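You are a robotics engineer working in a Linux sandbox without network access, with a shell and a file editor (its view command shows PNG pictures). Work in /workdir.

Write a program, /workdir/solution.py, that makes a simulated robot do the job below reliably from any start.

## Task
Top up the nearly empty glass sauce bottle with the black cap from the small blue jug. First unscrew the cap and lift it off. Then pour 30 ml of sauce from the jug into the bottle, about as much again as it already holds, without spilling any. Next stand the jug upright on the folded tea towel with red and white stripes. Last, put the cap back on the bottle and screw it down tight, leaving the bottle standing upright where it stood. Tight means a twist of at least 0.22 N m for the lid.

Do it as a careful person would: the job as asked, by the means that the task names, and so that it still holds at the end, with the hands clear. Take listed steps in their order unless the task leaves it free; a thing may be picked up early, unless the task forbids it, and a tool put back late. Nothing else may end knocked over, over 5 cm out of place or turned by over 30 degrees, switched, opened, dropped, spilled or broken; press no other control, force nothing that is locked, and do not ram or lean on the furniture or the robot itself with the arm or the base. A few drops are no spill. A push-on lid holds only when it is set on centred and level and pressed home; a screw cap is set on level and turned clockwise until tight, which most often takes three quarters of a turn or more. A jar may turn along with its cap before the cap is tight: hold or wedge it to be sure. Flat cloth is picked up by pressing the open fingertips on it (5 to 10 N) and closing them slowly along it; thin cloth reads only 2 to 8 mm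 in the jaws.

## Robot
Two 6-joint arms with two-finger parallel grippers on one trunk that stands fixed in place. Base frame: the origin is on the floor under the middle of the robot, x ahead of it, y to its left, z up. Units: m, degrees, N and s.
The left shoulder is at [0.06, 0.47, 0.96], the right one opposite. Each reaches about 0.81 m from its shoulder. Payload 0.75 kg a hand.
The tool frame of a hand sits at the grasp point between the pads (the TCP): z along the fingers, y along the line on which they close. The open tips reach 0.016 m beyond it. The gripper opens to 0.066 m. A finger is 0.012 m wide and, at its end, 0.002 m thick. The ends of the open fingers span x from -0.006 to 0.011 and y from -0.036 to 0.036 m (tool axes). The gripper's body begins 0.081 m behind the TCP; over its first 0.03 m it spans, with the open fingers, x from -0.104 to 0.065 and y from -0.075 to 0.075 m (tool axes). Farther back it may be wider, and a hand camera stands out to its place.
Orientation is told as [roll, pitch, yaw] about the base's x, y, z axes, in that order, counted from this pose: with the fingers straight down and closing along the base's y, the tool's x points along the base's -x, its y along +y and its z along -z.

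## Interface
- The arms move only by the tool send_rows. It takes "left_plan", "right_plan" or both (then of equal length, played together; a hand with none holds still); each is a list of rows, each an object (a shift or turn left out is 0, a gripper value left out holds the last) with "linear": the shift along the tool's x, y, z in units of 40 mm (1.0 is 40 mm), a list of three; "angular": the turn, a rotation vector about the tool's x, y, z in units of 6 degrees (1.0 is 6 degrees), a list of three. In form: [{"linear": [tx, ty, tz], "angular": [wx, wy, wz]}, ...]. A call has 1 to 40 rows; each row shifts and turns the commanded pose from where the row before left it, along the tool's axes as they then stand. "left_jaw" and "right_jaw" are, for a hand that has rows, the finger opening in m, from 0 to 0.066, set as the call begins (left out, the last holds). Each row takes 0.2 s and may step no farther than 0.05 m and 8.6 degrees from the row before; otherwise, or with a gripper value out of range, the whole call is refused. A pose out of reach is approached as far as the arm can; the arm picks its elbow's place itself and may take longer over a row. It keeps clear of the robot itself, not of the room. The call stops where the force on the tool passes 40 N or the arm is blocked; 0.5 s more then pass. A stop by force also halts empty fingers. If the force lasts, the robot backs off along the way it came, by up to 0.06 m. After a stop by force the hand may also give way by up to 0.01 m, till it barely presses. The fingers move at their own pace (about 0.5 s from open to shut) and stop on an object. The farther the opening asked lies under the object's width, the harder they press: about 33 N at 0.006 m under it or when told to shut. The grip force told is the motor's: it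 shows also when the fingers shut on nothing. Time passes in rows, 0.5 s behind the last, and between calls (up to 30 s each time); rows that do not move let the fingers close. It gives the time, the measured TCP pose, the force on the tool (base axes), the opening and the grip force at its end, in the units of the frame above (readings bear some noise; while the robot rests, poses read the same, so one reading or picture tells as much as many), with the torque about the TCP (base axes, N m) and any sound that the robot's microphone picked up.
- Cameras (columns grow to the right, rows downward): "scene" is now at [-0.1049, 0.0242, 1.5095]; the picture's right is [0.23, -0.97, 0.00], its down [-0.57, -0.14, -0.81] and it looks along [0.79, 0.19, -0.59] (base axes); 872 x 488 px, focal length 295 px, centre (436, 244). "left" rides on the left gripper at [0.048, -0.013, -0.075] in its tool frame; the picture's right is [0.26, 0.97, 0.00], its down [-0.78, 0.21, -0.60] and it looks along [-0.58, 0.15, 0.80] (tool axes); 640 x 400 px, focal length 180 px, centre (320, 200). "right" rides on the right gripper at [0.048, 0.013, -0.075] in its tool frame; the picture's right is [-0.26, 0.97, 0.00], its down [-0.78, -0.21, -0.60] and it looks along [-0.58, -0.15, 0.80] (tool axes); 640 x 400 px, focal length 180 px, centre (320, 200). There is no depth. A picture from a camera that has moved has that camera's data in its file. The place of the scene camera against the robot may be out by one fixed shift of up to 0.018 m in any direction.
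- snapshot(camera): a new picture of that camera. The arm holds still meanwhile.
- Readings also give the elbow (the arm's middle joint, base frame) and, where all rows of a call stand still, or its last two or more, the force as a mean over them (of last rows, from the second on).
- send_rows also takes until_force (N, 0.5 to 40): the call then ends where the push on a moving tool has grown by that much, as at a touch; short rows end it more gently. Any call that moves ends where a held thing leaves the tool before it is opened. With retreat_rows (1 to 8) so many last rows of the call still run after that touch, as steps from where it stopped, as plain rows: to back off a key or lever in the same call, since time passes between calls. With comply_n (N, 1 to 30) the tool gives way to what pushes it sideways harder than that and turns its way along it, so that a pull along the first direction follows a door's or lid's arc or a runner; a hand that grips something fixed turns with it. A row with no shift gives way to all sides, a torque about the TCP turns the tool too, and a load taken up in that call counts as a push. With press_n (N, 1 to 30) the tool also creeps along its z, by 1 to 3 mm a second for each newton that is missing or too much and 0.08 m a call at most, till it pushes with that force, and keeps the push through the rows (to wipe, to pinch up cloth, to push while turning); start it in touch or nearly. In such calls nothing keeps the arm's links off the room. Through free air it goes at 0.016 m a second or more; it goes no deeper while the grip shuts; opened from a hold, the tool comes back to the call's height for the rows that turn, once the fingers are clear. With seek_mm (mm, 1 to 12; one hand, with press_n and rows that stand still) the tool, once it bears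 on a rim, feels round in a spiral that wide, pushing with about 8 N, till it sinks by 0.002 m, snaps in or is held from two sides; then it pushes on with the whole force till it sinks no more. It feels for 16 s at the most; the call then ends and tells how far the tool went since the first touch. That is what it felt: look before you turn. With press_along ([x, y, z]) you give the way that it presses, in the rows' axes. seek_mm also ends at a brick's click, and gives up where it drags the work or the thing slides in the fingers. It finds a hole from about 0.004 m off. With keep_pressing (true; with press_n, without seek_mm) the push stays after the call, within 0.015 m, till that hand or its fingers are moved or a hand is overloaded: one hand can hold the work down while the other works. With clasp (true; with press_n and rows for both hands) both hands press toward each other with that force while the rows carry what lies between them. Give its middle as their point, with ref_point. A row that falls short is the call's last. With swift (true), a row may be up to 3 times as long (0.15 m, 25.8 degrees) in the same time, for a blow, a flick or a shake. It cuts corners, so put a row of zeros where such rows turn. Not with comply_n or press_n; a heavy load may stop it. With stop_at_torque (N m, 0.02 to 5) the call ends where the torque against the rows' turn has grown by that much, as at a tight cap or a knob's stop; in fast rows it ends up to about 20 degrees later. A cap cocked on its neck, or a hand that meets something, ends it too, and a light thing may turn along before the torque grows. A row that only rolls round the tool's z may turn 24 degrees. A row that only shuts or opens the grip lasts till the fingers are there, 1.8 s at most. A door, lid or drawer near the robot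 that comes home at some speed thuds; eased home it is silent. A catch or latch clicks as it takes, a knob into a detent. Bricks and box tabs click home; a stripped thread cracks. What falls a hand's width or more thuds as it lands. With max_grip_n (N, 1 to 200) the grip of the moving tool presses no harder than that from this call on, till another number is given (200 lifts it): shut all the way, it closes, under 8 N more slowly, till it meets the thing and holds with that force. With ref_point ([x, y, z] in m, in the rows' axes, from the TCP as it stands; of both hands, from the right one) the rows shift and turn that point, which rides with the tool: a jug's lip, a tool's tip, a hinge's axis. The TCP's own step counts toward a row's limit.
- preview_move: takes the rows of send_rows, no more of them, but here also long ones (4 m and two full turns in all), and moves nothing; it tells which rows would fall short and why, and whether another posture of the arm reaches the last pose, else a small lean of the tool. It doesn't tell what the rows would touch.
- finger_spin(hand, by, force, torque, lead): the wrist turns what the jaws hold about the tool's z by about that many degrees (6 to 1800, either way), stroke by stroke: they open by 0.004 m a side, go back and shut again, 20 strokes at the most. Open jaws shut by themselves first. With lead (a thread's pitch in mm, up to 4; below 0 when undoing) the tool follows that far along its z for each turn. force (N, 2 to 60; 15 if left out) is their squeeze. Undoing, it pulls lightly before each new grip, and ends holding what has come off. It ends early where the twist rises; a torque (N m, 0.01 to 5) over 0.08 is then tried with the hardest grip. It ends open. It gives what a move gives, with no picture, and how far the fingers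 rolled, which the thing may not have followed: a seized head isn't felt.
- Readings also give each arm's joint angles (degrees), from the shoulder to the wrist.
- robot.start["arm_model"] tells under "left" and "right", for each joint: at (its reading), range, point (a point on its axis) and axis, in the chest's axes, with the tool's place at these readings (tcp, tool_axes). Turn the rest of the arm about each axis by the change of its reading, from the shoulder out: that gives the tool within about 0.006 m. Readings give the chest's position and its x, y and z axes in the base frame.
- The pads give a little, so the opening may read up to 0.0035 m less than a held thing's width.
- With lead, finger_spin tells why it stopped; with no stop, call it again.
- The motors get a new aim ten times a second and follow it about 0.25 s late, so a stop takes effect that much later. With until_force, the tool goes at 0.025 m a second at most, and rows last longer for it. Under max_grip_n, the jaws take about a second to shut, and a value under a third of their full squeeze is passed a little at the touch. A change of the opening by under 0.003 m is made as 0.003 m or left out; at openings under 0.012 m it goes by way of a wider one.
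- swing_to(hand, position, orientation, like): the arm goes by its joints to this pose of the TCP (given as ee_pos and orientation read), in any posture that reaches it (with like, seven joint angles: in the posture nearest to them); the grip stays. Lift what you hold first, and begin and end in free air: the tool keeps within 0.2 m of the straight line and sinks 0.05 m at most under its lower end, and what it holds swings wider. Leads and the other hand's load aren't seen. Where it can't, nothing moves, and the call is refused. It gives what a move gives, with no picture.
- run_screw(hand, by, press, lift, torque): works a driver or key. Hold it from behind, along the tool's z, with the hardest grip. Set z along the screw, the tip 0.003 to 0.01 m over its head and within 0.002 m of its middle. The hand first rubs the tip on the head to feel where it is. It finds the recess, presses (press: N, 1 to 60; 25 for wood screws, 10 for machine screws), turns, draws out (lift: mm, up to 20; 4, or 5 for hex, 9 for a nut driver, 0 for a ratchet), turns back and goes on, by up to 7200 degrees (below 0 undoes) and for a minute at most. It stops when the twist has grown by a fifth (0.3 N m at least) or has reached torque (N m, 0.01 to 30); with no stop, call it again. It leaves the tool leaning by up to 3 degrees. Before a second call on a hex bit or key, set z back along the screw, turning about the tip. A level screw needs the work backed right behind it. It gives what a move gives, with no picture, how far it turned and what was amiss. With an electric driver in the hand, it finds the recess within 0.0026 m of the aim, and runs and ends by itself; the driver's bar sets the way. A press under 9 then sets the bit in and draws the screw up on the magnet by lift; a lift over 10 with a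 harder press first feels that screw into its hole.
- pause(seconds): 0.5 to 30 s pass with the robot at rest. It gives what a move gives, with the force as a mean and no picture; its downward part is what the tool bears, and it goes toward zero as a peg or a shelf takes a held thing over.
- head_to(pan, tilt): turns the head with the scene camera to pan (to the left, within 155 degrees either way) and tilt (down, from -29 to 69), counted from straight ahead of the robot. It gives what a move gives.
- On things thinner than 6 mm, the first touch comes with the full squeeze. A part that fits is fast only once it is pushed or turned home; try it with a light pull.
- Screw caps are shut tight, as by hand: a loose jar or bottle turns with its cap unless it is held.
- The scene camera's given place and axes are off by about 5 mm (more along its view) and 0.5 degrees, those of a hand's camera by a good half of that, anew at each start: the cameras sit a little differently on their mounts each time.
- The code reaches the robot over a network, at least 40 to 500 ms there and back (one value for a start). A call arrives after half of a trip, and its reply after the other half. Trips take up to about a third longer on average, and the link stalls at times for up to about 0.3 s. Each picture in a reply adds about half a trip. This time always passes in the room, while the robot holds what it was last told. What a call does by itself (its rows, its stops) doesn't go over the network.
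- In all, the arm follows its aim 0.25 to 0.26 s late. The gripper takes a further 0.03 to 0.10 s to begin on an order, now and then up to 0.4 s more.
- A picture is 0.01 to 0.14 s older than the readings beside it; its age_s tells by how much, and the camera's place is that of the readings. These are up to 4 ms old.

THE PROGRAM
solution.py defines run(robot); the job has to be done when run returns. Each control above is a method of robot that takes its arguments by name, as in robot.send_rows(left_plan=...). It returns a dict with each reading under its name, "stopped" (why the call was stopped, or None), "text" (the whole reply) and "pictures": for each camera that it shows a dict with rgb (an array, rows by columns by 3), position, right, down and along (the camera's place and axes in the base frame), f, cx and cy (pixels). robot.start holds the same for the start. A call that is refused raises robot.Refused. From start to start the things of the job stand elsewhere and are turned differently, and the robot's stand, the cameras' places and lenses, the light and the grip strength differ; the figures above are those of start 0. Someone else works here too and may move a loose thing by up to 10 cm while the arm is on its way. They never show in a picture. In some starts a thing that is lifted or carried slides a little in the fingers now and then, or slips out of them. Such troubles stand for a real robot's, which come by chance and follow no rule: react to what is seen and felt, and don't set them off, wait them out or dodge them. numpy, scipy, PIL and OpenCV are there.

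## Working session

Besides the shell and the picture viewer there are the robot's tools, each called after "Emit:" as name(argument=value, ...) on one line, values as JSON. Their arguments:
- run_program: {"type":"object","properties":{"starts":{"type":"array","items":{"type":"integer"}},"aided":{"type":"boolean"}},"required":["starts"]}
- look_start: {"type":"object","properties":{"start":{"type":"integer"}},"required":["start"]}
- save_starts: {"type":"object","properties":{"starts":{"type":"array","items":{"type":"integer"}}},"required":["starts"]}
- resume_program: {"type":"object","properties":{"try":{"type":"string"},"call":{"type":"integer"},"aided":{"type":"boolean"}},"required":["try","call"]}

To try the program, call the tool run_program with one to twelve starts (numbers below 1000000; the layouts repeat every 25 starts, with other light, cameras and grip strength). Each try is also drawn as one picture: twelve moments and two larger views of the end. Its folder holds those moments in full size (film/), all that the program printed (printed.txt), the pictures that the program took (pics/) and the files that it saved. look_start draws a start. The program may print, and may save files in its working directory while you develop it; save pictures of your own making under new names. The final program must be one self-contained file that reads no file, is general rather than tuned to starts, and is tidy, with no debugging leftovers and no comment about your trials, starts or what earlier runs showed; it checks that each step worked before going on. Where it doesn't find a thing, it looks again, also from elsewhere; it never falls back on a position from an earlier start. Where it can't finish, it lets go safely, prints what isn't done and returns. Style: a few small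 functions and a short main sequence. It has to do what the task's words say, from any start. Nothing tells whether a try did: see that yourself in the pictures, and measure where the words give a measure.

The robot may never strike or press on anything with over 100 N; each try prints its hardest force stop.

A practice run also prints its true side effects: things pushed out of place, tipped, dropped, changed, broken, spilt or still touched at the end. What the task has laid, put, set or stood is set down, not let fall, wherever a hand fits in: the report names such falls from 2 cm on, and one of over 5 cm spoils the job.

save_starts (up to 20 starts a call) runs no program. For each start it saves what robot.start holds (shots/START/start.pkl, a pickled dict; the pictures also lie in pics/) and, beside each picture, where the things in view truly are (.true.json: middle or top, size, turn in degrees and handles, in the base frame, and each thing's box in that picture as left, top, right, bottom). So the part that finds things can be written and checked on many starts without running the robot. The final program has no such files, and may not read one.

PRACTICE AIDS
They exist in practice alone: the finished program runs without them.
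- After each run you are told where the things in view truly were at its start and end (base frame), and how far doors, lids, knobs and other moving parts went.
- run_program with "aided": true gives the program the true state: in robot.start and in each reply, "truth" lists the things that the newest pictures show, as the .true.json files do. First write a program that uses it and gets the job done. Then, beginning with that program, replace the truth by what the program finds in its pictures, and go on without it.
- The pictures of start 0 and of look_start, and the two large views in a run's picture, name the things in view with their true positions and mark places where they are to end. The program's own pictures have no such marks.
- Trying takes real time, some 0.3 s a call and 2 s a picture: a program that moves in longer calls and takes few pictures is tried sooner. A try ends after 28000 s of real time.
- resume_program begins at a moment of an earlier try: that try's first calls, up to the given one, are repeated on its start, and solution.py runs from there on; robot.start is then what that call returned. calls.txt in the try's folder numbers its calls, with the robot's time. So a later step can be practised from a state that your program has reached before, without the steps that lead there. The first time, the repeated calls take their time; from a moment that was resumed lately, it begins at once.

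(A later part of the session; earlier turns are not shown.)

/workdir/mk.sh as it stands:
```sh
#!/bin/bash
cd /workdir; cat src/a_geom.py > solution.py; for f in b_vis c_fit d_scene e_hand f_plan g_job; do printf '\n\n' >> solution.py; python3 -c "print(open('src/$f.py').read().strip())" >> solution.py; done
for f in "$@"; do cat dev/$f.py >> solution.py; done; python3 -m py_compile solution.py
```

```bash
cd /workdir; cat src/b_vis.py src/c_fit.py src/d_scene.py
```

```text
# ---------------------------------------------------------------- shapes, in millimetres

AROUND = np.arange(-180, 180, 7.5)


def circle(z, radius, angles=AROUND):
    angles = np.radians(angles)
    return np.stack([radius * np.cos(angles), radius * np.sin(angles), z + 0 * angles], 1) / 1000


def loft(sections):
    """Convex pieces that join each section to the next."""
    return [np.vstack(pair) for pair in zip(sections, sections[1:])]


def box(x, y, z):
    return np.array(list(product(x, y, z))) / 1000


def handle_line(shares):
    """Points and directions along the jug's handle, from its upper root to its lower."""
    t = np.asarray(shares)[:, None]
    a, b, c, d = np.array([[-26, 0, 81.4], [-74.8, 0, 105.6], [-93.2, 0, 43.6], [-34, 0, 25]]) / 1000
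    along = (1 - t) ** 2 * (b - a) + 2 * t * (1 - t) * (c - b) + t * t * (d - c)
    return ((1 - t) ** 3 * a + 3 * t * (1 - t) ** 2 * b + 3 * t * t * (1 - t) * c + t ** 3 * d,
            along / norm(along, axis=1)[:, None])


def jug_shape():
    """The jug stands on the origin with its spout toward x."""
    spout = np.exp(-(AROUND / 18.4) ** 2)
    body = [circle(z + bulge * spout / 10, radius + bulge * spout) for z, radius, bulge in (
        (0, 26.4, 0), (16, 32.5, 0), (36.6, 37.3, 0), (59.4, 33.4, 0), (77.3, 28.8, 0),
        (91.5, 29.8, 6.7), (100, 30.4, 8.2))]
    oval = circle(0, 1, AROUND[::4])
    handle = [point + 3.8 * oval[:, :1] * np.cross(along, [0, 1, 0]) + 6.8 * oval * [0, 1, 0]
              for point, along in zip(*handle_line(np.linspace(0, 1, 15)))]
    return loft(body), loft(handle)


def finger_shape(opening):
    """Convex pieces of both fingers in the tool frame."""
    pieces = loft([box((-2, 8), (-0.6, 1.5), [16]), box((-6, 11), (1, 8), [0]),
                   box((-17.5, 17.5), (4.5, 22), [-32])])
    pieces.append(box((-26, 27), (5, 28), (-33, -72)))
    return [(piece + [0, opening / 2, 0]) * [1, side, 1] for piece in pieces for side in (1, -1)]


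JUG_BODY, JUG_HANDLE = jug_shape()
FINGER_EDGES = np.array([
    [8, 32.4, 15.5, -1, 32.6, 13], [-1.5, 32.7, 11.1, -24.2, 38.9, -51.5],
    [8.2, 34.1, 16.7, 18, 54.1, -30.6], [2.6, 34.5, -2.4, -15.7, 39.5, -53.5],
    [2.3, 34.3, -0.8, 9.7, 38, -38.4], [-15, 39.5, -56.3, 6.6, 39.8, -56.3],
    [-18.1, 40.3, -56.9, -17.6, 40.1, -63.4], [19.2, 41, -55.4, 19.2, 40.9, -65.5],
    [10.2, 34, 7, 17.6, 38.4, -32.5], [24.3, 46.3, -43.1, 25.5, 56, -43.8]]) / 1000


# ---------------------------------------------------------------- pictures

def ramp(value, low, high):
    return np.clip((value - low) / (high - low), 0, 1)


def sample(image, pixels):
    pixels = (pixels - 0.5).astype(np.float32)
    return cv2.remap(image, pixels[..., 0], pixels[..., 1], cv2.INTER_LINEAR)


class View:
    """A picture and the camera that took it."""

    def __init__(self, picture):
        self.rgb = np.asarray(picture['rgb'], np.float32)
        self.focal, self.centre = picture['f'], np.array([picture['cx'], picture['cy']])
        self.pose = np.eye(4)
        self.pose[:3] = np.array([picture[key] for key in ('right', 'down', 'along', 'position')]).T
        self.clear = np.pad(np.ones(np.subtract(self.rgb.shape[:2], 6), np.float32), 3)

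    def project(self, points):
        seen = (points - self.pose[:3, 3]) @ self.pose[:3, :3]
        return self.centre + self.focal * seen[..., :2] / np.maximum(seen[..., 2:], 0.005)

    def ray(self, pixel):
        way = self.pose[:3, :3] @ np.r_[(pixel - self.centre) / self.focal, 1]
        return way / norm(way)

    def silhouette(self, pieces, pose, zoom=1):
        mask = np.zeros(np.multiply(self.rgb.shape[:2], zoom), np.uint8)
        for piece in pieces:
            corners = (self.project(apply(pose, piece)) * zoom - 0.5) * 16
            cv2.fillConvexPoly(mask, cv2.convexHull(corners.round().astype(np.int32)), 1, shift=4)
        return mask

    def hide(self, pieces, pose):
        """Leave out what lies behind these pieces."""
        self.clear *= 1 - cv2.dilate(self.silhouette(pieces, pose), np.ones((5, 5)))

    @cached_property
    def tone(self):
        return np.sqrt(self.rgb + 4)

    @cached_property
    def colours(self):
        red, green, blue = cv2.split(cv2.GaussianBlur(self.rgb, (0, 0), 0.7))
        warmth = (red - blue) / (red + blue + 12)
        plain = ramp(np.abs(warmth - 0.1), 0.32, 0.2) * ramp(np.abs(red - green) / (red + green + 20), 0.18, 0.1)
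        standout = np.log((green + 8) / np.exp(cv2.GaussianBlur(np.log(green + 8), (0, 0), 3)))
        return {'blue': ramp((blue - (red + green) / 2) / (blue + 20), 0.1, 0.25),
                'amber': ramp(warmth, 0.25, 0.5),
                'black': plain * ramp(green, 130, 60),
                'dark': ramp(standout, 0.1, -0.2),
                'pale': ramp(standout, -0.1, 0.2) * (0.5 + plain / 2)}

    @cached_property
    def slopes(self):
        """For eight directions, how clearly an edge lies across each."""
        smooth = cv2.GaussianBlur(self.tone, (0, 0), 1.0)
        dx, dy = cv2.Sobel(smooth, -1, 1, 0) / 8, cv2.Sobel(smooth, -1, 0, 1) / 8
        xx, xy, yy = (cv2.GaussianBlur(part.sum(2), (0, 0), 1.2) for part in (dx * dx, dx * dy, dy * dy))
        return [((xx - yy) * np.cos(a) + 2 * xy * np.sin(a)) / (xx + yy + 0.08) * self.clear
                for a in np.arange(8, dtype=np.float32) * np.float32(np.pi / 4)]


# ---------------------------------------------------------------- fitting shapes to pictures

Part = namedtuple('Part', 'pieces colour weight hides', defaults=[False])


def bottle_shape(level=24, up=(0, 0, 1), capped=True):
    """The bottle's parts, the foremost first; it stands on the origin with its label toward x."""
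    band = lambda angles, *rims: loft(np.stack([circle(z, radius, angles) for z, radius in rims], 1))
    ring = band(np.arange(-180, 181, 20), (150.5, 14.5), (150.5, 12), (152.1, 14.5), (152.1, 12))
    arc, surface = np.linspace(-76.5, 76.5, 9), circle(level, 22)
    surface[:, 2] -= surface[:, :2] @ up[:2] / up[2]
    glass = ((0.9, 24), (84, 24), (109.7, 19.5), (133.8, 11.9), (168, 12))
    return [Part([circle(171, 14.4)], None, 0.7, True)] * capped + [
        Part(ring + CAP * capped, 'black', 1, True),
        Part(band(arc, (37.5, 24.1), (90.6, 24.1)), 'pale', 0.8, True),
        Part(band(arc, (31.8, 24.1), (37.5, 24.1)) + band(arc, (90.6, 23.7), (103.4, 21.4)), 'dark', 0.7, True),
        Part(loft([circle(4.1, 22), surface]), 'amber', 0.8),
        Part(loft([circle(*rim) for rim in glass]), None, 0.3)]


CAP = loft([circle(155.8, 14.6), circle(171, 14.5)])
JUG = [Part(JUG_BODY + JUG_HANDLE, 'blue', 1), Part([JUG_BODY[-1][len(AROUND):]], None, 0.4), Part(JUG_HANDLE[2:-2], None, 0.3)]
BOTTLE = bottle_shape()


def middle_of(shape, pose):
    return apply(pose, np.mean([part.pieces[len(part.pieces) // 2].mean(0) for part in shape], 0) * [0, 0, 1])


def outlines(view, shape, pose, gap):
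    """For each part, the points that lie on its visible outline and the outward directions there."""
    cover = view.silhouette([], pose, 2)
    for part in shape:
        points, normals = [], []
        for piece in part.pieces:
            pixels = view.project(apply(pose, piece))
            hull = cv2.convexHull(pixels.astype(np.float32), returnPoints=False)[:, 0]
            following = np.r_[hull[1:], hull[0]]
            sides = pixels[following] - pixels[hull]
            lengths = norm(sides, axis=1) + 1e-9
            ends = np.cumsum(lengths)
            at = np.arange(min(gap, ends[-1]) / 2, min(ends[-1], 2000), gap)
            k = np.searchsorted(ends, at)
            back = ((ends[k] - at) / lengths[k])[:, None]
            points.append(piece[hull[k]] * back + piece[following[k]] * (1 - back))
            normals.append(sides[k, ::-1] * [1, -1] / lengths[k, None])
        points, normals = apply(pose, np.vstack(points)), np.vstack(normals)
        pixels, own = 2 * view.project(points)[None], view.silhouette(part.pieces, pose, 2)
        keep = (sample(own, pixels + 1.6 * normals) + sample(cover, pixels - 2 * normals))[0] == 0
        if part.hides:
            cover |= own
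        yield part, points[keep], normals[keep]


def sweep(view, shape, guesses, reach):
    """Slide each guess over the picture; give them at their best places, the best first."""
    names, half = list(view.colours), reach // 2
    layers = view.slopes + [view.colours[name] * view.clear for name in names]
    layers = np.array([cv2.resize(layer, None, fx=0.5, fy=0.5, interpolation=cv2.INTER_AREA) for layer in layers])
    layers = np.pad(layers, [(0, 0), (half, half), (half, half)])
    windows = np.lib.stride_tricks.sliding_window_view(layers, (2 * half + 1,) * 2, (1, 2))
    found = []
    for pose in guesses:
        score = np.zeros(windows.shape[-2:])
        for part, points, normals in outlines(view, shape, pose, 3):
            pixels = view.project(points)
            terms = [(np.round(np.arctan2(*normals.T[::-1]) * 8 / np.pi).astype(int) % 8, 0, 1.0)]
            if part.colour:
                terms += [(8 + names.index(part.colour), -2, 0.6), (8 + names.index(part.colour), 2.5, -0.3)]
            for layer, out, weight in terms:
                x, y = np.clip((pixels + out * normals) // 2, 0, np.subtract(windows.shape[2:0:-1], 1)).astype(int).T
                score += weight * part.weight * windows[layer, y, x].sum(0) / (len(points) + 10)
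        slide = 2 * (np.array(np.unravel_index(score.argmax(), score.shape))[::-1] - half)
        middle, eye = middle_of(shape, pose), view.pose[:3, 3]
        place = eye + view.ray(view.project(middle) + slide) * norm(middle - eye)
        found.append((score.max(), shift(*(place - middle)) @ pose))
    return [pose for _, pose in sorted(found, key=lambda entry: -entry[0])]


def nearest_edges(view, pixels, normals, reach, colour=None):
    """How far along each normal an edge lies, and how clear it is."""
    steps = np.arange(-reach - 2, reach + 2.1, 0.5)
    line = pixels[:, None] + steps[:, None] * normals[:, None]
    tone = sum(sample(view.tone, line + side * normals[:, None, ::-1] * [1, -1]) for side in (-1, 0, 1)) / 3
    slope = norm(tone[:, 5:-3] + tone[:, 6:-2] - tone[:, 3:-5] - tone[:, 2:-6], axis=2)
    peak = (slope >= np.roll(slope, 1, 1)) & (slope >= np.roll(slope, -1, 1))
    clarity = slope / (slope + 2) * peak * sample(view.clear, line[:, 4:-4])
    if colour:
        inside = sample(view.colours[colour], line)
        clarity *= 0.1 + 0.4 * inside[:, :-8] + 0.5 * np.clip(inside[:, :-8] - inside[:, 8:], 0, 1)
    best = 1 + (clarity * np.exp(-0.5 * (steps[4:-4] / reach) ** 2))[:, 1:-1].argmax(1)
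    rows = np.arange(len(best))
    before, top, after = (slope[rows, best + k] for k in (-1, 0, 1))
    fine = np.clip((before - after) / np.minimum(2 * (before - 2 * top + after), -1e-6), -0.5, 0.5)
    return steps[4 + best] + fine / 2, clarity[rows, best]


def settle(rates, gaps, weights, drift, spread, reach):
    """The step of a pose that best closes the gaps to the edges."""
    step, hold = np.zeros(6), 10 / np.square(spread)
    for _ in range(6):
        trust = weights / (1 + (4 * (gaps - rates @ step) / reach) ** 2) / reach ** 2 * 2
        step = np.linalg.solve(rates.T @ (trust[:, None] * rates) + np.diag(hold),
                               rates.T @ (trust * gaps) - hold * drift)
    return step


def edge_rates(view, points, normals, pivot):
    """How fast points cross their edges for each way of nudging them."""
    pixels = view.project(points)
    ways = [1e-4 * axis for axis in np.eye(3)] + [np.cross(axis, points - pivot) * np.radians(1e-4) for axis in np.eye(3)]
    return np.stack([((view.project(points + way) - pixels) * normals).sum(1) * 1e4 for way in ways], 1)


def fit(view, shape, pose, prior, spread, reaches=(4, 3, 2, 2)):
    """Pull a shape onto the picture's edges; also gives how much of its outlines was met, 0.15 by chance."""
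    for reach in reaches:
        pivot, seen = middle_of(shape, pose), []
        for part, points, normals in outlines(view, shape, pose, 1.5):
            if len(points):
                pixels = view.project(points)
                seen.append((edge_rates(view, points, normals, pivot), *nearest_edges(view, pixels, normals, reach, part.colour),
                             part.weight, sample(view.clear, pixels[None]).sum()))
        if not seen:
            return pose, 0.0
        rates, gaps, clarities, weights, _ = zip(*seen)
        drift = np.r_[pivot - middle_of(shape, prior), spin(pose @ inv(prior))]
        step = settle(np.vstack(rates), np.hstack(gaps), np.hstack([*map(np.multiply, clarities, weights)]), drift, spread, reach)
        pose = nudge(pose, step, pivot)
    met = [(clarity @ np.exp(-(gap - rate @ step) ** 2) + 2.4) / (shown + 20) for rate, gap, clarity, _, shown in seen]
    return pose, np.exp(np.average(np.log(np.add(met, 0.03)), weights=weights))


def locate(view, shape, prior, loose, tilt, twist):
    """Find a shape that lies within about so many metres and degrees of the prior."""
    spread, rng, found = [loose] * 3 + [tilt, tilt, max(tilt, twist)], np.random.default_rng(0), [(prior, 0)]
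    for scale in (1, 0.4, 0.25)[:2 + (loose > 0.015)]:
        guesses, count = [], int(12 + scale * min(4000 * loose + 10 * tilt + twist, 280))
        for (a, b, c, d), (pose, _) in zip(rng.uniform(-scale, scale, (count, 4)), cycle(found[:3])):
            middle = middle_of(shape, pose)
            sight = middle - view.pose[:3, 3]
            guesses.append(nudge(pose @ turn(z=twist * a), np.r_[sight / norm(sight) * loose * b, tilt * c, tilt * d, 0], middle))
        guesses = sweep(view, shape, guesses, int(np.clip(1.3 * scale * loose * view.focal / norm(sight), 6, 90)))
        found += [fit(view, shape, guess, prior, spread) for guess in guesses[:3 + count // 25]]
        found.sort(key=lambda entry: -entry[1])
    return found[0]


def find_eye(view, tool, opening):
    """Where a hand's camera truly sits, from where its own fingers appear."""
    counts = np.maximum(5, norm(FINGER_EDGES[:, 3:] - FINGER_EDGES[:, :3], axis=1) / 0.0025).astype(int)
    ends = np.repeat(FINGER_EDGES + np.tile([0, (opening - 0.066) / 2, 0], 2), counts, 0)
    shares = np.hstack([(np.arange(count) + 0.5) / count for count in counts])[:, None]
    points, ahead = (np.vstack([line, line * [1, -1, 1]]) for line in (
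        ends[:, :3] + (shares + extra) * (ends[:, 3:] - ends[:, :3]) for extra in (0, 0.01)))
    along = view.project(apply(tool, ahead)) - view.project(apply(tool, points))
    normals = along[:, ::-1] * [1, -1] / norm(along, axis=1)[:, None]
    offsets = np.array(list(product(np.arange(-0.01, 0.0101, 0.001), repeat=3)))
    pixels = view.project(apply(tool, points) + offsets[:, None])
    layers = np.round(np.arctan2(*normals.T[::-1]) * 8 / np.pi).astype(int) % 8
    score = sum(sample(view.slopes[k], pixels[:, layers == k]).sum(1) for k in set(layers))
    moved, eye = shift(*offsets[score.argmax()]), view.pose[:3, 3]
    for reach in (5, 3, 2, 2):
        seen = apply(moved @ tool, points)
        gaps, clarity = nearest_edges(view, view.project(seen), normals, reach)
        drift = np.r_[apply(moved, eye) - eye, spin(moved)]
        step = settle(edge_rates(view, seen, normals, eye), gaps, clarity, drift, [0.02] * 3 + [1.0] * 3, reach)
        moved = nudge(moved, step, eye)
    return inv(moved) @ view.pose


def gauge(view, bottle):
    """How many millimetres over the bottle's foot the sauce ends, on the wall that is far from the camera."""
    levels, eye = np.arange(12, 75, 0.2), apply(inv(bottle), view.pose[:3, 3])
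    arc = bearing(-eye) + np.linspace(-45, 45, 31)
    pixels = view.project(apply(bottle, [circle(level, 22, arc) for level in levels]))
    label = view.silhouette([piece for part in BOTTLE[2:4] for piece in part.pieces
                             if piece[:, :2].mean(0) @ eye[:2] > 0], bottle)
    shown = sample(view.clear * (1 - cv2.dilate(label, disc(2))), pixels)
    amber = (sample(view.colours['amber'], pixels) * shown).sum(1) / (shown.sum(1) + 2)
    drop = -gaussian_filter1d(amber, 5, order=1)
    return levels[drop.argmax()]
# ---------------------------------------------------------------- the counter

COUNTER, CELL = 0.915, 0.005
GRID = np.stack(np.mgrid[0.2:0.9:CELL, -0.6:0.7:CELL, COUNTER:1], -1)[:, :, 0]


def search(view, shape, near=None, step=0.09):
    """Where a shape stands on the counter, anywhere or near a place, and how well it fits there."""
    def best(poses):
        return max((fit(view, shape, pose, pose, [0.06, 0.06, 3e-4, 0.15, 0.15, 90], (4, 3, 3, 2, 2)) for pose in poses),
                   key=lambda found: found[1])

    places = product(np.arange(0.3, 0.8, step), np.arange(-0.4, 0.5, step), [COUNTER]) if near is None else [near]
    guesses = [shift(*place) @ turn(z=yaw) for place, yaw in product(places, range(0, 360, 45 if near is None else 15))]
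    picks = []
    for pose in sweep(view, shape, guesses, int(step * view.focal)):
        sight = middle_of(shape, pose) - view.pose[:3, 3]
        pose = shift(*sight * (guesses[0] - pose)[2, 3] / sight[2]) @ pose
        if sum(norm((pose - other)[:3, 3]) < 0.04 for other in picks) < 2:
            picks.append(pose)
    pose = best(picks[:24])[0]
    return best(pose @ turn(z=yaw) for yaw in range(0, 360, 15))


def disc(radius):
    return cv2.getStructuringElement(cv2.MORPH_ELLIPSE, (2 * int(radius) + 1,) * 2)


def patches(mask):
    """For each pixel of a mask, the area of the patch that it belongs to."""
    _, labels, stats, _ = cv2.connectedComponentsWithStats(mask.astype(np.uint8), connectivity=4)
    return stats[labels, cv2.CC_STAT_AREA] * mask


def largest_patch(mask):
    areas = patches(mask)
    return areas >= max(areas.max(), 1)


def hull(mask):
    filled = np.zeros(mask.shape, np.uint8)
    if mask.any():
        cv2.fillConvexPoly(filled, cv2.convexHull(np.argwhere(mask.T).astype(np.int32)), 1)
    return filled > 0


def find_towel(view):
    """The cells that the striped towel covers."""
    red, green, blue = cv2.split(sample(view.rgb, view.project(GRID + [0, 0, 0.008])))
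    stripes = ((red > 2 * green) & (green - blue < 0.2 * (red - green)) & (red > 50)).astype(np.uint8)
    cloth = cv2.morphologyEx(cv2.morphologyEx(stripes, cv2.MORPH_CLOSE, disc(3)), cv2.MORPH_OPEN, disc(4))
    return cv2.dilate(hull(largest_patch(cloth)).astype(np.uint8), disc(1)) > 0


def bare_pixels(view):
    """Where the picture is smooth and colourless, as the counter is."""
    smooth = cv2.medianBlur(view.rgb, 5)
    rough = cv2.morphologyEx(np.sqrt(smooth + 4), cv2.MORPH_GRADIENT, disc(1)).max(2) > 1.5
    red, green, blue = cv2.split(smooth)
    coloured = (red > 1.25 * green + 8) | (blue > 1.35 * red + 12) | (np.ptp(smooth, axis=2) > 0.33 * smooth.max(2) + 12)
    busy = cv2.morphologyEx((rough | coloured).astype(np.uint8), cv2.MORPH_CLOSE, disc(2))
    return (patches(busy == 0) > (0.11 * view.focal) ** 2).astype(np.uint8)


class Survey:
    """The room on and over the counter: a thing can only stand as tall as hides no bare counter."""

    def __init__(self, view, jug=None, posts=()):
        """With the jug's pose, the jug counts as gone; posts are known things as (place, radius, height)."""
        self.towel, bare = find_towel(view), bare_pixels(view)
        if self.towel.any():
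            bare |= cv2.dilate(view.silhouette([GRID[self.towel]], shift(z=0.008)), disc(5))
        if jug is not None:
            bare |= cv2.dilate(view.silhouette(JUG_BODY + JUG_HANDLE, jug), disc(5))
        hidden = np.logical_and.accumulate([sample(bare, view.project(GRID + [0, 0, z])) == 0 for z in np.arange(0, 0.25, 0.01)])
        floor = largest_patch(~hidden[0])
        hidden &= np.logical_or.accumulate(np.logical_or.accumulate(distance_transform_edt(hull(floor)) > 5, 0), 1)
        hidden[:2] |= self.towel
        for place, radius, height in posts:
            covered = norm((GRID - place)[..., :2], axis=2) < radius
            hidden[:round(height / 0.01) + 1] |= covered
            floor &= ~covered
        self.air = distance_transform_edt(~hidden, (0.01, CELL, CELL))
        self.ground, self.cloth = (distance_transform_edt(area, CELL) for area in (floor & ~self.towel, self.towel))

    def cells(self, points):
        return tuple(np.clip((points - GRID[0, 0])[..., :2] / CELL + 0.5, 0, np.subtract(GRID.shape[:2], 1)).astype(int).T)

    def room(self, place):
        """How far the counter is bare around a place."""
        return self.ground[self.cells(place)]

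    def gap(self, points):
        """How near the points come to anything that stands on the counter."""
        levels = np.clip((points[:, 2] - COUNTER) / 0.01, 0, None)
        layers = np.minimum(levels.astype(int), len(self.air) - 1)
        return np.hypot(self.air[(layers, *self.cells(points))], 0.01 * (levels - layers)).min()
```

```bash
cd /workdir; cat dev/log.py dev/mock.py dev/tplan3.py dev/tplan.py dev/res.py dev/sh.py
```

```text
# ---- development logging
import pickle, time, traceback, sys, base64, copy
np.set_printoptions(suppress=True, linewidth=200, precision=4)
SHOTS, LAST, STATES, SPENT, TIMES = [], {}, {}, {}, []
def thing(name):
    l=[x for x in LAST.get('truth') or [] if x['name']==name and x['centre'][0]<.78]
    return l[0] if l else None
def true(*names):
    return ' '.join(f"{n[:5]}{np.round(np.array(t['centre'])*1000).astype(int)}y{t.get('yaw')}t{t.get('tilt')}" for n in names or ('hot sauce bottle','cream jug','lid') for t in [thing(n)] if t)
def caller(k=2):
    f=sys._getframe(k); names=[]
    while f and f.f_code.co_name not in ('run','_run'): names.append(f.f_code.co_name); f=f.f_back
    return '/'.join(n for n in names[::-1] if n not in('find','<lambda>','<genexpr>','<listcomp>','attempt','wrapped','take','pick'))
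def keep(tag,view,shape,T,q,guess=None,a=()):
    SHOTS.append(dict(tag=tag.split('/')[0],rgb=view.rgb.astype(np.uint8),cam=view.pose,f=view.focal,c=view.centre,clear=view.clear.astype(np.uint8),T=T,guess=guess,args=a,q=q,shape=[tuple(p) for p in shape],truth=LAST.get('truth'),readings={k:v for k,v in LAST.items() if k[:5] in('left_','right')}))
_locate=locate
def locate(view,shape,guess,*a,**k):
    T,q=_locate(view,shape,guess,*a,**k); tag=caller()
    print(f"[{LAST.get('n')}] #{len(SHOTS)} {tag} q{q:.2f}",((middle_of(shape,T)-middle_of(shape,guess))*1000).round().astype(int),spin(T@inv(guess)).round().astype(int),true() if VERBOSE else '',flush=True)
    keep(tag,view,shape,T,q,guess,a)
    return T,q
_search=search
def search(view,shape,near=None):
    T,q=_search(view,shape,near); tag=caller()
    print(f"[{LAST.get('n')}] #{len(SHOTS)} {tag} scene q{q:.2f}",(T[:2,3]*1000).round(),round(bearing(T[:3,0])),'' if near is None else ((T[:3,3]-near)*1000).round()); keep(tag,view,shape,T,q)
    return T,q
_choose=choose
def choose(what,options,margins):
    r=_choose(what,options,margins); print('plan',what,[x[:2,3] if isinstance(x,np.ndarray) else x for x in r],np.round(list(margins(*r)),1)); return r
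class Spy:
    def __init__(s,r): s.r=r; s.start=r.start; s.Refused=r.Refused; LAST.update(r.start); LAST['n']=0
    def __getattr__(s,name):
        def call(**k):
            t=time.time(); x=getattr(s.r,name)(**k); SPENT[name]=round(SPENT.get(name,0)+time.time()-t,1); TIMES.append((LAST['n']+1,caller(),round(time.time()-t,1),round(x.get('clock',0)-LAST['clock'],1))); LAST['n']+=1; LAST.update({a:b for a,b in x.items() if a!='pictures'})
            extra=[l[:160] for l in x['text'].split('\n') if any(w in l.lower() for w in('sound','stopped','hear','short'))]
            if extra: print(f"[{LAST['n']}]",caller(),extra)
            return x
        return call
_grip=Hand.grip
def grip(self,opening):
    w=_grip(self,opening); print(f"[{LAST['n']}]",caller(),self.name,'grip',w,true()); return w
Hand.grip=grip
VERBOSE=False; RESUME=None; UNTIL=None
def save(job,name):
    d={k:v for k,v in vars(job).items() if k not in('robot','left','right')}
    for h in (job.left,job.right): d[h.name]={k:v for k,v in vars(h).items() if k not in('robot','readings')}
    STATES[name]=(LAST['n'],copy.deepcopy(d),dict(job.left.readings,pictures=None,text=None)); print('== ',name,'at call',LAST['n'],flush=True)
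def wrapped(step):
    def wrapped(job):
        if UNTIL==step.__name__: save(job,UNTIL); raise SystemExit
        save(job,step.__name__); return step(job)
    wrapped.__name__=step.__name__; wrapped.__doc__=step.__doc__
    return wrapped
_run=run
def run(robot):
    global STEPS
    t0=time.time(); spy=Spy(robot)
    STEPS=[wrapped(s) for s in STEPS]
    try:
        if RESUME:
            name,(n,d,readings)=pickle.loads(base64.b64decode(RESUME)); LAST['n']=n; readings.update(robot.start)
            job=SimpleNamespace(**d,robot=spy)
            for side in ('left','right'):
                h=Hand.__new__(Hand); vars(h).update(d[side],robot=spy,readings=readings); setattr(job,side,h)
            if 'experiment' in globals(): experiment(job)
            else:
                for step in STEPS[[s.__name__ for s in STEPS].index(name):]: step(job)
        else: _run(spy)
    except SystemExit: pass
    except Exception: traceback.print_exc(limit=-3,file=sys.stdout)
    finally:
        open('times.txt','w').write('\n'.join(' '.join(map(str,t)) for t in TIMES)); pickle.dump(SHOTS,open('shots.pkl','wb')); pickle.dump(STATES,open('states.pkl','wb')); print('calls',LAST['n'],'clock',LAST['clock'],'real',round(time.time()-t0),SPENT,'cpu',round(time.process_time()),time.strftime('%T',time.gmtime(t0)))
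import sys,os,json,pickle,time
from PIL import Image
for _f in ('a_geom','b_vis','c_fit','d_scene','e_hand','f_plan','g_job'): exec(compile(open(f'/workdir/src/{_f}.py').read(),_f,'exec'))
from scipy.spatial import cKDTree
from scipy.spatial.transform import Rotation
np.set_printoptions(suppress=True,linewidth=200,precision=3)
PLAY=PLAY*0; SAG=SAG*0
V='-v' in sys.argv
def load(f):
    d=json.load(open(f[:-4]+'.json')); d['rgb']=np.array(Image.open(f).convert('RGB')); return d
def dense(lo,hi,n=12): 
    g=[np.linspace(a,b,max(2,int(abs(b-a)/n)+2)) for a,b in zip(lo,hi)]; return np.array(list(product(*g)))/1000
BODY=np.vstack([dense((-26,-75,-111),(27,75,-81)),dense((40,-25,-92),(62,25,-72)),dense((-110,-21,-140),(-70,21,-95)),dense((-70,-21,-125),(40,21,-85)),dense((-35,-35,-240),(35,35,-111))])
def fingers(w): return np.vstack([apply(shift(y=s*w/2),dense((-a,s*b,z0),(a,s*c,z1),8)) for s in(1,-1) for a,b,c,z0,z1 in((6,0,3,0,16),(12,2,12,-20,0),(22,5,26,-72,-25))])
PTS={'bottle':np.vstack([circle(z,np.interp(z,[0,84,110,134,168],[24,24,19.5,12,12]),AROUND[::2]) for z in np.arange(0,169,4)]),
 'jug':np.vstack([(1-t)*p[:48]+t*p[48:] for p in JUG_BODY for t in (0,.25,.5,.75,1)]+JUG_HANDLE+[circle(0,15)]),'cap':np.vstack([circle(z,14.6,AROUND[::2]) for z in (156,163,171)])}
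class Mock:
    class Refused(Exception): pass
    def __init__(m,s):
        m.s=s; t=json.load(open(f'/workdir/shots/{s}/pics/000_scene.true.json'))['things']; g=lambda n:[x for x in t if x['name']==n][0]
        b,j,w=g('hot sauce bottle'),g('cream jug'),g('folded tea towel'); m.start=pickle.load(open(f'/workdir/shots/{s}/start.pkl','rb'))
        m.T={'bottle':shift(*b['centre'][:2],.915)@turn(z=b['yaw']-90),'jug':shift(*j['centre'][:2],.915)@turn(z=j['yaw']+180)@shift(.018)}; m.T['cap']=m.T['bottle'].copy(); m.T0=dict(m.T)
        m.towel=shift(*w['centre'][:2],.915)@turn(z=w['yaw']); S=[]
        for x in t:
            if x['name'] in('date stamp','empty seltzer can','empty carton','folded tea towel','dirty plate'): S.append((x['name'][-5:],apply(shift(*x['centre'])@turn(z=x['yaw']),dense(-500*np.array(x['size']),500*np.array(x['size']),8))))
            if x['name']=='can crusher ram':
                S.append(('crusher',dense((-50,-50,0),(50,50,300))+[*x['centre'][:2],.915]))
                S+=[('carton',dense((-48,-48,0),(48,48,235))+[x['centre'][0]+.072,x['centre'][1]-.4-.115*k,.915]) for k in range(3)]
        m.static=[(n,cKDTree(p)) for n,p in S]
        m.pic=load(f'/workdir/shots/{s}/pics/000_scene.png'); B,J=pickle.load(open(f'/workdir/shots/{s}/found.pkl','rb')); m.off=(B-m.T['bottle'])[:3,3]; v=View(m.pic)
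        mask=cv2.dilate(sum(v.silhouette([x for part in sh for x in part[0]],shift(*m.off)@T) for sh,T in((BOTTLE,m.T['bottle']),(JUG,m.T['jug']))),disc(3)); m.bare=cv2.inpaint(m.pic['rgb'],(mask>0).astype(np.uint8),3,cv2.INPAINT_TELEA)
        m.cmd={n:shift(.3004,.47*k,1.158)@turn(y=180) for n,k in(('left',1),('right',-1))}; m.at=dict(m.cmd); m.w={'left':.066,'right':.066}; m.hold={'left':None,'right':None}
        m.on=True; m.thread=280; m.level=24; m.near={}; m.clock=0; m.calls=0; m.step=''; m.lee={}; m.start.update(m.read())
    def read(m):
        d={'stopped':None}
        for n in m.cmd:
            y,p,r=Rotation.from_matrix((m.at[n]@turn(y=180))[:3,:3]).as_euler('ZYX',True); d.update({n+'_ee_pos':m.at[n][:3,3],n+'_orientation':[r,p,y],n+'_grip_width':m.w[n],n+'_moment':0})
        return d
    def head_to(m,**k): pass
    def pause(m,seconds): m.clock+=seconds
    def snapshot(m,camera):
        m.clock+=1
        if camera!='scene': return {'pictures':{camera:m.start['pictures'][camera]}}
        p=dict(m.pic,rgb=m.bare.copy()); v=View(p); held=[h[0] for h in m.hold.values() if h]
        if 'jug' not in held: p['rgb'][v.silhouette(JUG_BODY+JUG_HANDLE,shift(*m.off)@m.T['jug'])>0]=(40,80,180)
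        if 'bottle' not in held: p['rgb'][v.silhouette(BOTTLE[3].pieces+BOTTLE[4].pieces,shift(*m.off)@m.T['bottle'])>0]=(150,30,20)
        return {'pictures':{'scene':p}}
    def note(m,key,d,who):
        key=(m.step,key)
        if d<m.near.get(key,(9,))[0]: m.near[key]=(d,who)
    def send_rows(m,**k):
        n='left' if 'left_plan' in k else 'right'; o='right' if n=='left' else 'left'; side=1 if n=='left' else -1; jaw=k.get(n+'_jaw'); m.calls+=1; stopped=None; m.clock+=.8
        f=sys._getframe(1); names=[]
        while f.f_code.co_name!='attempt': names.append(f.f_code.co_name); f=f.f_back
        who='/'.join(x for x in names[-2::-1] if x not in('send','follow','wrapped'))+str(m.calls)
        if jaw: m.w[n]=jaw; m.hold[n]=None
        elif jaw==0:
            tcp=m.at[n][:3,3]; name=min(m.T,key=lambda x:norm(apply(m.T[x],PTS[x])-tcp,axis=1).min()); p=apply(inv(m.T[name]),tcp); name=name if name=='jug' else 'cap' if p[2]>.165 else 'bottle'; m.hold[n]=(name,inv(m.at[n])@m.T[name])
            m.w[n]={'cap':.0286,'bottle':.046 if p[2]<.1 else .024,'jug':.009 if p[0]<-.045 else .06}[name]
        for row in k[n+'_plan']:
            m.clock+=.2; a=np.array(row.get('angular',[0,0,0]))*6; m.cmd[n]=m.cmd[n]@shift(*np.array(row.get('linear',[0,0,0]))*.04)@turn(*a); m.at[n]=m.cmd[n]; h=m.hold[n]
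            if h and h[0]=='cap':
                c=inv(m.T['bottle'])@m.at[n]@h[1]; r=np.hypot(*apply(c,[0,0,.1558])[:2])
                if 'roll' in names and r<.004:
                    m.thread=np.clip(m.thread+a[2],-10,999); m.on=m.thread>0
                    if m.thread>280 and a[2]>0: stopped='torque'
                low=apply(c,[0,0,.1558])[2]; floor=.1665 if lean(c)>5 else .1585
                if m.on: m.at[n]=shift(*m.T['bottle'][:3,2]*(.1558-low))@m.at[n]
                elif r<.02 and low<floor: m.at[n]=shift(*m.T['bottle'][:3,2]*(floor-low))@m.at[n]
            elif h:
                T=m.at[n]@h[1]; q=apply(inv(m.towel),T[:3,3]); floor=.932 if abs(q[0])<.083 and abs(q[1])<.108 else .915
                if T[2,3]<floor: m.at[n]=shift(z=floor-T[2,3])@m.at[n]
            if h: m.T[h[0]]=m.at[n]@h[1]
            if m.on and not(m.hold['left'] and m.hold['left'][0]=='cap'): m.T['cap']=m.T['bottle']
            q=inverse(side,m.at[n]); e=np.r_[q-LOWEST,HIGHEST-q]; key=(m.step,n[0]+str(e.argmin()%6+1))
            if e.min()<m.lee.get(key,(1e9,))[0]: m.lee[key]=(e.min(),who)
            if q[2]<m.lee.get((m.step,n[0]+'elbow'),(1e9,))[0]+40: m.lee[(m.step,n[0]+'elbow')]=(q[2]-40,who)
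            m.level=max(m.level,24+(lean(m.T['jug'])-45)*2.15/1.51)
            def cloud(n):
                s=1 if n=='left' else -1; a,b=inverse(s,m.at[n])[:2]; el=(shift(*shoulder(s))@turn(z=-s*a)@turn(y=b+CRANK)@shift(z=UPPER_ARM))[:3,3]; wr=apply(m.at[n],[0,0,-WRIST])
                return np.vstack([apply(m.at[n],BODY)]+[el+t*(wr-el)+np.vstack([np.eye(3),-np.eye(3)])*.04 for t in np.linspace(0,1,9)]),apply(m.at[n],fingers(m.w[n]))
            body,fing=cloud(n); mine=[(n[0].upper(),body),(n[0]+'fing',fing)]+([(h[0],apply(m.T[h[0]],PTS[h[0]]))] if h else [])
            others=m.static+[(o[0].upper(),cKDTree(np.vstack(cloud(o))))]+[(x,cKDTree(apply(m.T[x],PTS[x]))) for x in m.T if not(h and h[0]==x) and not(x=='cap' and m.on)]
            for a_,P in mine:
                if a_ not in m.T or not{'set_down','pick','hoist'}&set(names): m.note(a_+'-counter',P[P[:,0]>.27,2].min(initial=9)-.915,who)
                for b_,tree in others:
                    if {a_,b_}=={'cap','bottle'} or (b_ in 'LR' and a_ in m.T and m.hold[o] and 'jug' not in (a_,m.hold[o][0])) or (a_,b_)==('jug','towel') and 'set_down' in names: continue
                    if a_[1:]=='fing' and b_ in m.T and ({'take','let_go','roll','withdraw','seat_cap'}&set(names) or h and h[0]=='cap' and m.on): continue
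                    m.note(a_+'-'+b_,tree.query(P,distance_upper_bound=.05)[0].min(),who)
            if stopped: m.cmd[n]=m.at[n]; break
        return dict(m.read(),stopped=stopped)
def which(shape): return M.T['jug' if shape[0].colour=='blue' else 'bottle']
def locate(view,shape,*a): return which(shape),.5
def search(view,shape,near=None): return shift(*M.off)@which(shape),.5
def fit(*a): return None,.5
def gauge(*a): return M.level
def find_eye(view,tool,opening): return tool@{1:put(turn(-31.14,-23.99,72.45),np.array([.0482,-.0128,-.0747])),-1:put(turn(-25.67,-33.38,100.81),np.array([.0482,.0128,-.0747]))}[int(np.sign(tool[1,3]))]
_choose,_attempt,_print=choose,attempt,print
def choose(what,options,margins):
    r=_choose(what,options,margins); mg=np.round(list(margins(*r)),1); PL.append(f"{what.split()[0][:5]}{what.split()[-1][:3]}:{mg.min()}@{mg.argmin()}")
    if what in('move the jug','stand the bottle'): PL.append(f'{r[0][:2,3].round(2)}{r[1]}:0@')
    if V: _print('plan',what,[x[:2,3] if isinstance(x,np.ndarray) else x for x in r],mg)
    return r
_plan=PourPlanner.plan
def plan(s,b,side): r=s.rate(tuple(b[:3,3]),side,bearing(b[:3,0])); PL.append(f'{side}{r[0]}{r[1]:.1f}:0@'); return _plan(s,b,side)
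PourPlanner.plan=plan
def attempt(step,job): M.step=step.__name__; return _attempt(step,job)
def print(*a):
    if V or a[0][:3]=='Try' and a[0] not in PL0: _print(*a); PL0.append(a[0])
for s in eval(sys.argv[1]):
    M=Mock(s); PL=[]; PL0=[]; t0=time.time(); run(M)
    d=inv(M.T0['bottle'])@M.T['bottle']
    _print(f'== {s} calls {M.calls} clock {M.clock:.0f} {time.time()-t0:.0f}s off {norm(d[:3,3])*1000:.0f} yaw {spin(d)[2]:.0f}',*[p for p in PL if float(p.split(':')[1].split('@')[0])<.55])
    _print('   ',*[f'{k[0]}:{k[1]}={v[0]*1000:.0f}({v[1]})' for k,v in M.near.items() if v[0]<.018 and k[1] not in('jug-bottle','lfing-R') or v[0]<.003],*[f'{k[0]}:{k[1]}={v[0]:.0f}deg({v[1]})' for k,v in M.lee.items() if v[0]<-1],flush=True)
from tplan import *
_choose=choose
def choose(what,options,margins):
    r=_choose(what,options,margins); out.append(np.round(list(margins(*r)),1)); out.append(r[-1]); return r
for s in eval(sys.argv[1]):
    B,J=pickle.load(open(f'/workdir/shots/{s}/found.pkl','rb')); out=[s]; t0=time.time(); t=truth(s); J=shift(*(B-t['bottle'])[:3,3])@t['jug']
    M=Survey(erased(s,(BOTTLE,B),(JUG,J)))
    try:
        g,J1=plan_jug_move(M,J,NOM[1]); side=out[-1]; P,h=plan_stand(M,J1,side,NOM[1]); out+=['J',J1[:2,3].round(2),round(bearing(J1[:3,0])),'B',P[:2,3].round(2),h]
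    except Trouble as e: out+=[e]
    print(*out,'%.0fs'%(time.time()-t0),flush=True)
from S import *
import sys,time
def erased(s,*things):
    p=load(f'/workdir/shots/{s}/pics/000_scene.png'); v=View(p); m=sum(v.silhouette([x for part in sh for x in part[0]],T) for sh,T in things); m=cv2.dilate(m,disc(3))
    p['rgb']=cv2.inpaint(p['rgb'],(m>0).astype(np.uint8),3,cv2.INPAINT_TELEA); return View(p)
PARK=shift(.36,-.36,1.13)@body_grip(50)
if __name__=='__main__':
  for s in eval(sys.argv[1]):
    v=View(load(f'/workdir/shots/{s}/pics/000_scene.png')); B,J=pickle.load(open(f'/workdir/shots/{s}/found.pkl','rb')); out=[s]; t0=time.time()
    if s%25==10: J=put(truth(s)['jug'],J[:3,3])
    try:
        out+=[plan_bottle_pick(Survey(v),B),choose.last]
        M=Survey(erased(s,(BOTTLE,B)),J); g=plan_jug_pick(M,J); out+=[choose.last]
        J1=plan_jug_move(M,shift(z=.07)@J@g,inv(g)); out+=['J',J1[:2,3].round(2),round(bearing(J1[:3,0])),choose.last]
        M=Survey(erased(s,(BOTTLE,B),(JUG,J))); side=plan_handle(M,J1)
        P,h=plan_stand(M,J1,side,PARK,None); out+=['P',P[:2,3].round(2),h,choose.last]
    except Trouble as e: out+=[e]
    print(*out,'%.0fs'%(time.time()-t0),flush=True)
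import sys,glob,pickle,base64
S=pickle.load(open(glob.glob(f'/workdir/runs/{sys.argv[1]}*')[0]+'/states.pkl','rb')); n=sys.argv[2]
open('/workdir/solution.py','a').write(f"RESUME={base64.b64encode(pickle.dumps((n,S[n])))!r}\n"+(f"UNTIL={sys.argv[3]!r}\n" if len(sys.argv)>3 else ''))
print('resume at call',S[n][0])
from S import *
import sys
def shots(run): return pickle.load(open(glob.glob(f'/workdir/runs/{run}*')[0]+'/shots.pkl','rb'))
def view_of(s):
    c=s['cam']; v=View(dict(rgb=s['rgb'],f=s['f'],cx=s['c'][0],cy=s['c'][1],right=c[:3,0],down=c[:3,1],along=c[:3,2],position=c[:3,3])); v.clear=s['clear'].astype(np.float32); return v
if __name__=='__main__':
    S_=shots(sys.argv[1]); idx=eval(sys.argv[2]) if len(sys.argv)>2 else range(len(S_)); cols=int(sys.argv[3]) if len(sys.argv)>3 else 5; pad=int(sys.argv[4]) if len(sys.argv)>4 else 15
    mont([overlay(view_of(S_[i]),[(S_[i]['shape'],S_[i]['T'])],flip=True,size=(1500//cols,1500//cols*3//4),pad=pad) for i in idx],'/tmp/a.png',cols,labels=[f"{i} {S_[i]['tag']} {S_[i]['q']:.2f}" for i in idx])
```

```bash
cd /workdir; export OMP_NUM_THREADS=1 OPENBLAS_NUM_THREADS=1; (timeout 500 python3 -m cProfile -s tottime dev/mock.py "[0]" | head -30) & (timeout 500 python3 dev/mock.py "[1]" -v | grep -v ^pour); wait
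```

```text
plan take the bottle [10, 30] [1.5 1.5 1.3]
plan move the jug [array([0.56, 0.08]), 0, 1] [0.9 2.5 0.6 1.1 0.6 0.2]
plan take the jug's handle [1] [2.5 0.6 1.1]
rise 0.013999999999812163
plan take the jug's handle [1] [2.5 0.6 1.1]
plan take the jug's handle [1] [2.5 0.6 1.1]
plan stand the jug on the towel [array([ 0.42, -0.06]), 45] [1.3 2.  3.  1.1 2. ]
plan take the open bottle [20] [3.4 0.9 1.7]
touch -1.5000000000002511 -1.5000000000002511 sunk 8.000000000000007
turned 291.22629037394415 True 0
rise 2.220446049250313e-16
Done.
== 1 calls 173 clock 572 53s off 0 yaw 0 movejug:0.2@5 [0.56 0.08]0:0@ 1(0, 135, 0, 38)0.5:0@
    pour:R-towel=9(fetch_jug/pick/take/move78) pour:rfing-towel=12(fetch_jug/pick/take/move78)
== 0 calls 173 clock 563 186s off 0 yaw 0 [0.5 0.1]-30:0@ 1(0, 120, 0, 25)0.8:0@
   
         108859402 function calls (108830122 primitive calls) in 186.488 seconds

   Ordered by: internal time

   ncalls  tottime  percall  cumtime  percall filename:lineno(function)
  2719073   21.313    0.000   21.313    0.000 {Rodrigues}
  5985326   11.781    0.000   16.657    0.000 _twodim_base_impl.py:176(eye)
  2591286   11.062    0.000   37.661    0.000 a_geom:25(turn)
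  2754935    9.708    0.000   18.290    0.000 _linalg.py:2623(norm)
  1977904    8.855    0.000   10.009    0.000 a_geom:43(apply)
      173    7.877    0.046   13.625    0.079 mock.py:51(send_rows)
   330340    6.641    0.000   37.918    0.000 a_geom:111(inverse)
13731/2707    6.014    0.000  168.987    0.062 f_plan:68(costs)
   465452    5.648    0.000   13.142    0.000 f_plan:124(apart)
  1420055    5.144    0.000    5.144    0.000 {method 'reduce' of 'numpy.ufunc' objects}
  1832015    4.750    0.000    4.750    0.000 a_geom:57(bearing)
  3329357    3.866    0.000   13.080    0.000 a_geom:32(shift)
  1143851    3.468    0.000    3.468    0.000 _methods.py:98(_clip)
   244251    3.348    0.000    9.133    0.000 a_geom:52(nudge)
  5985611    3.302    0.000    3.302    0.000 {built-in method numpy.zeros}
   491876    3.256    0.000   16.121    0.000 a_geom:93(inward)
   246036    3.235    0.000    4.392    0.000 _index_tricks_impl.py:344(__getitem__)
   124552    3.019    0.000   26.343    0.000 a_geom:74(glide)
   327592    2.848    0.000   14.045    0.000 f_plan:105(swept)
   660680    2.367    0.000    7.555    0.000 a_geom:115(<lambda>)
  1834964    2.278    0.000    9.244    0.000 f_plan:229(<genexpr>)
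  2289456    2.240    0.000    2.240    0.000 {method 'dot' of 'numpy.ndarray' objects}
   192474    2.222    0.000    3.255    0.000 function_base.py:26(linspace)
```

```bash
cd /workdir; ./mk.sh log
```

```text
(no output)
```

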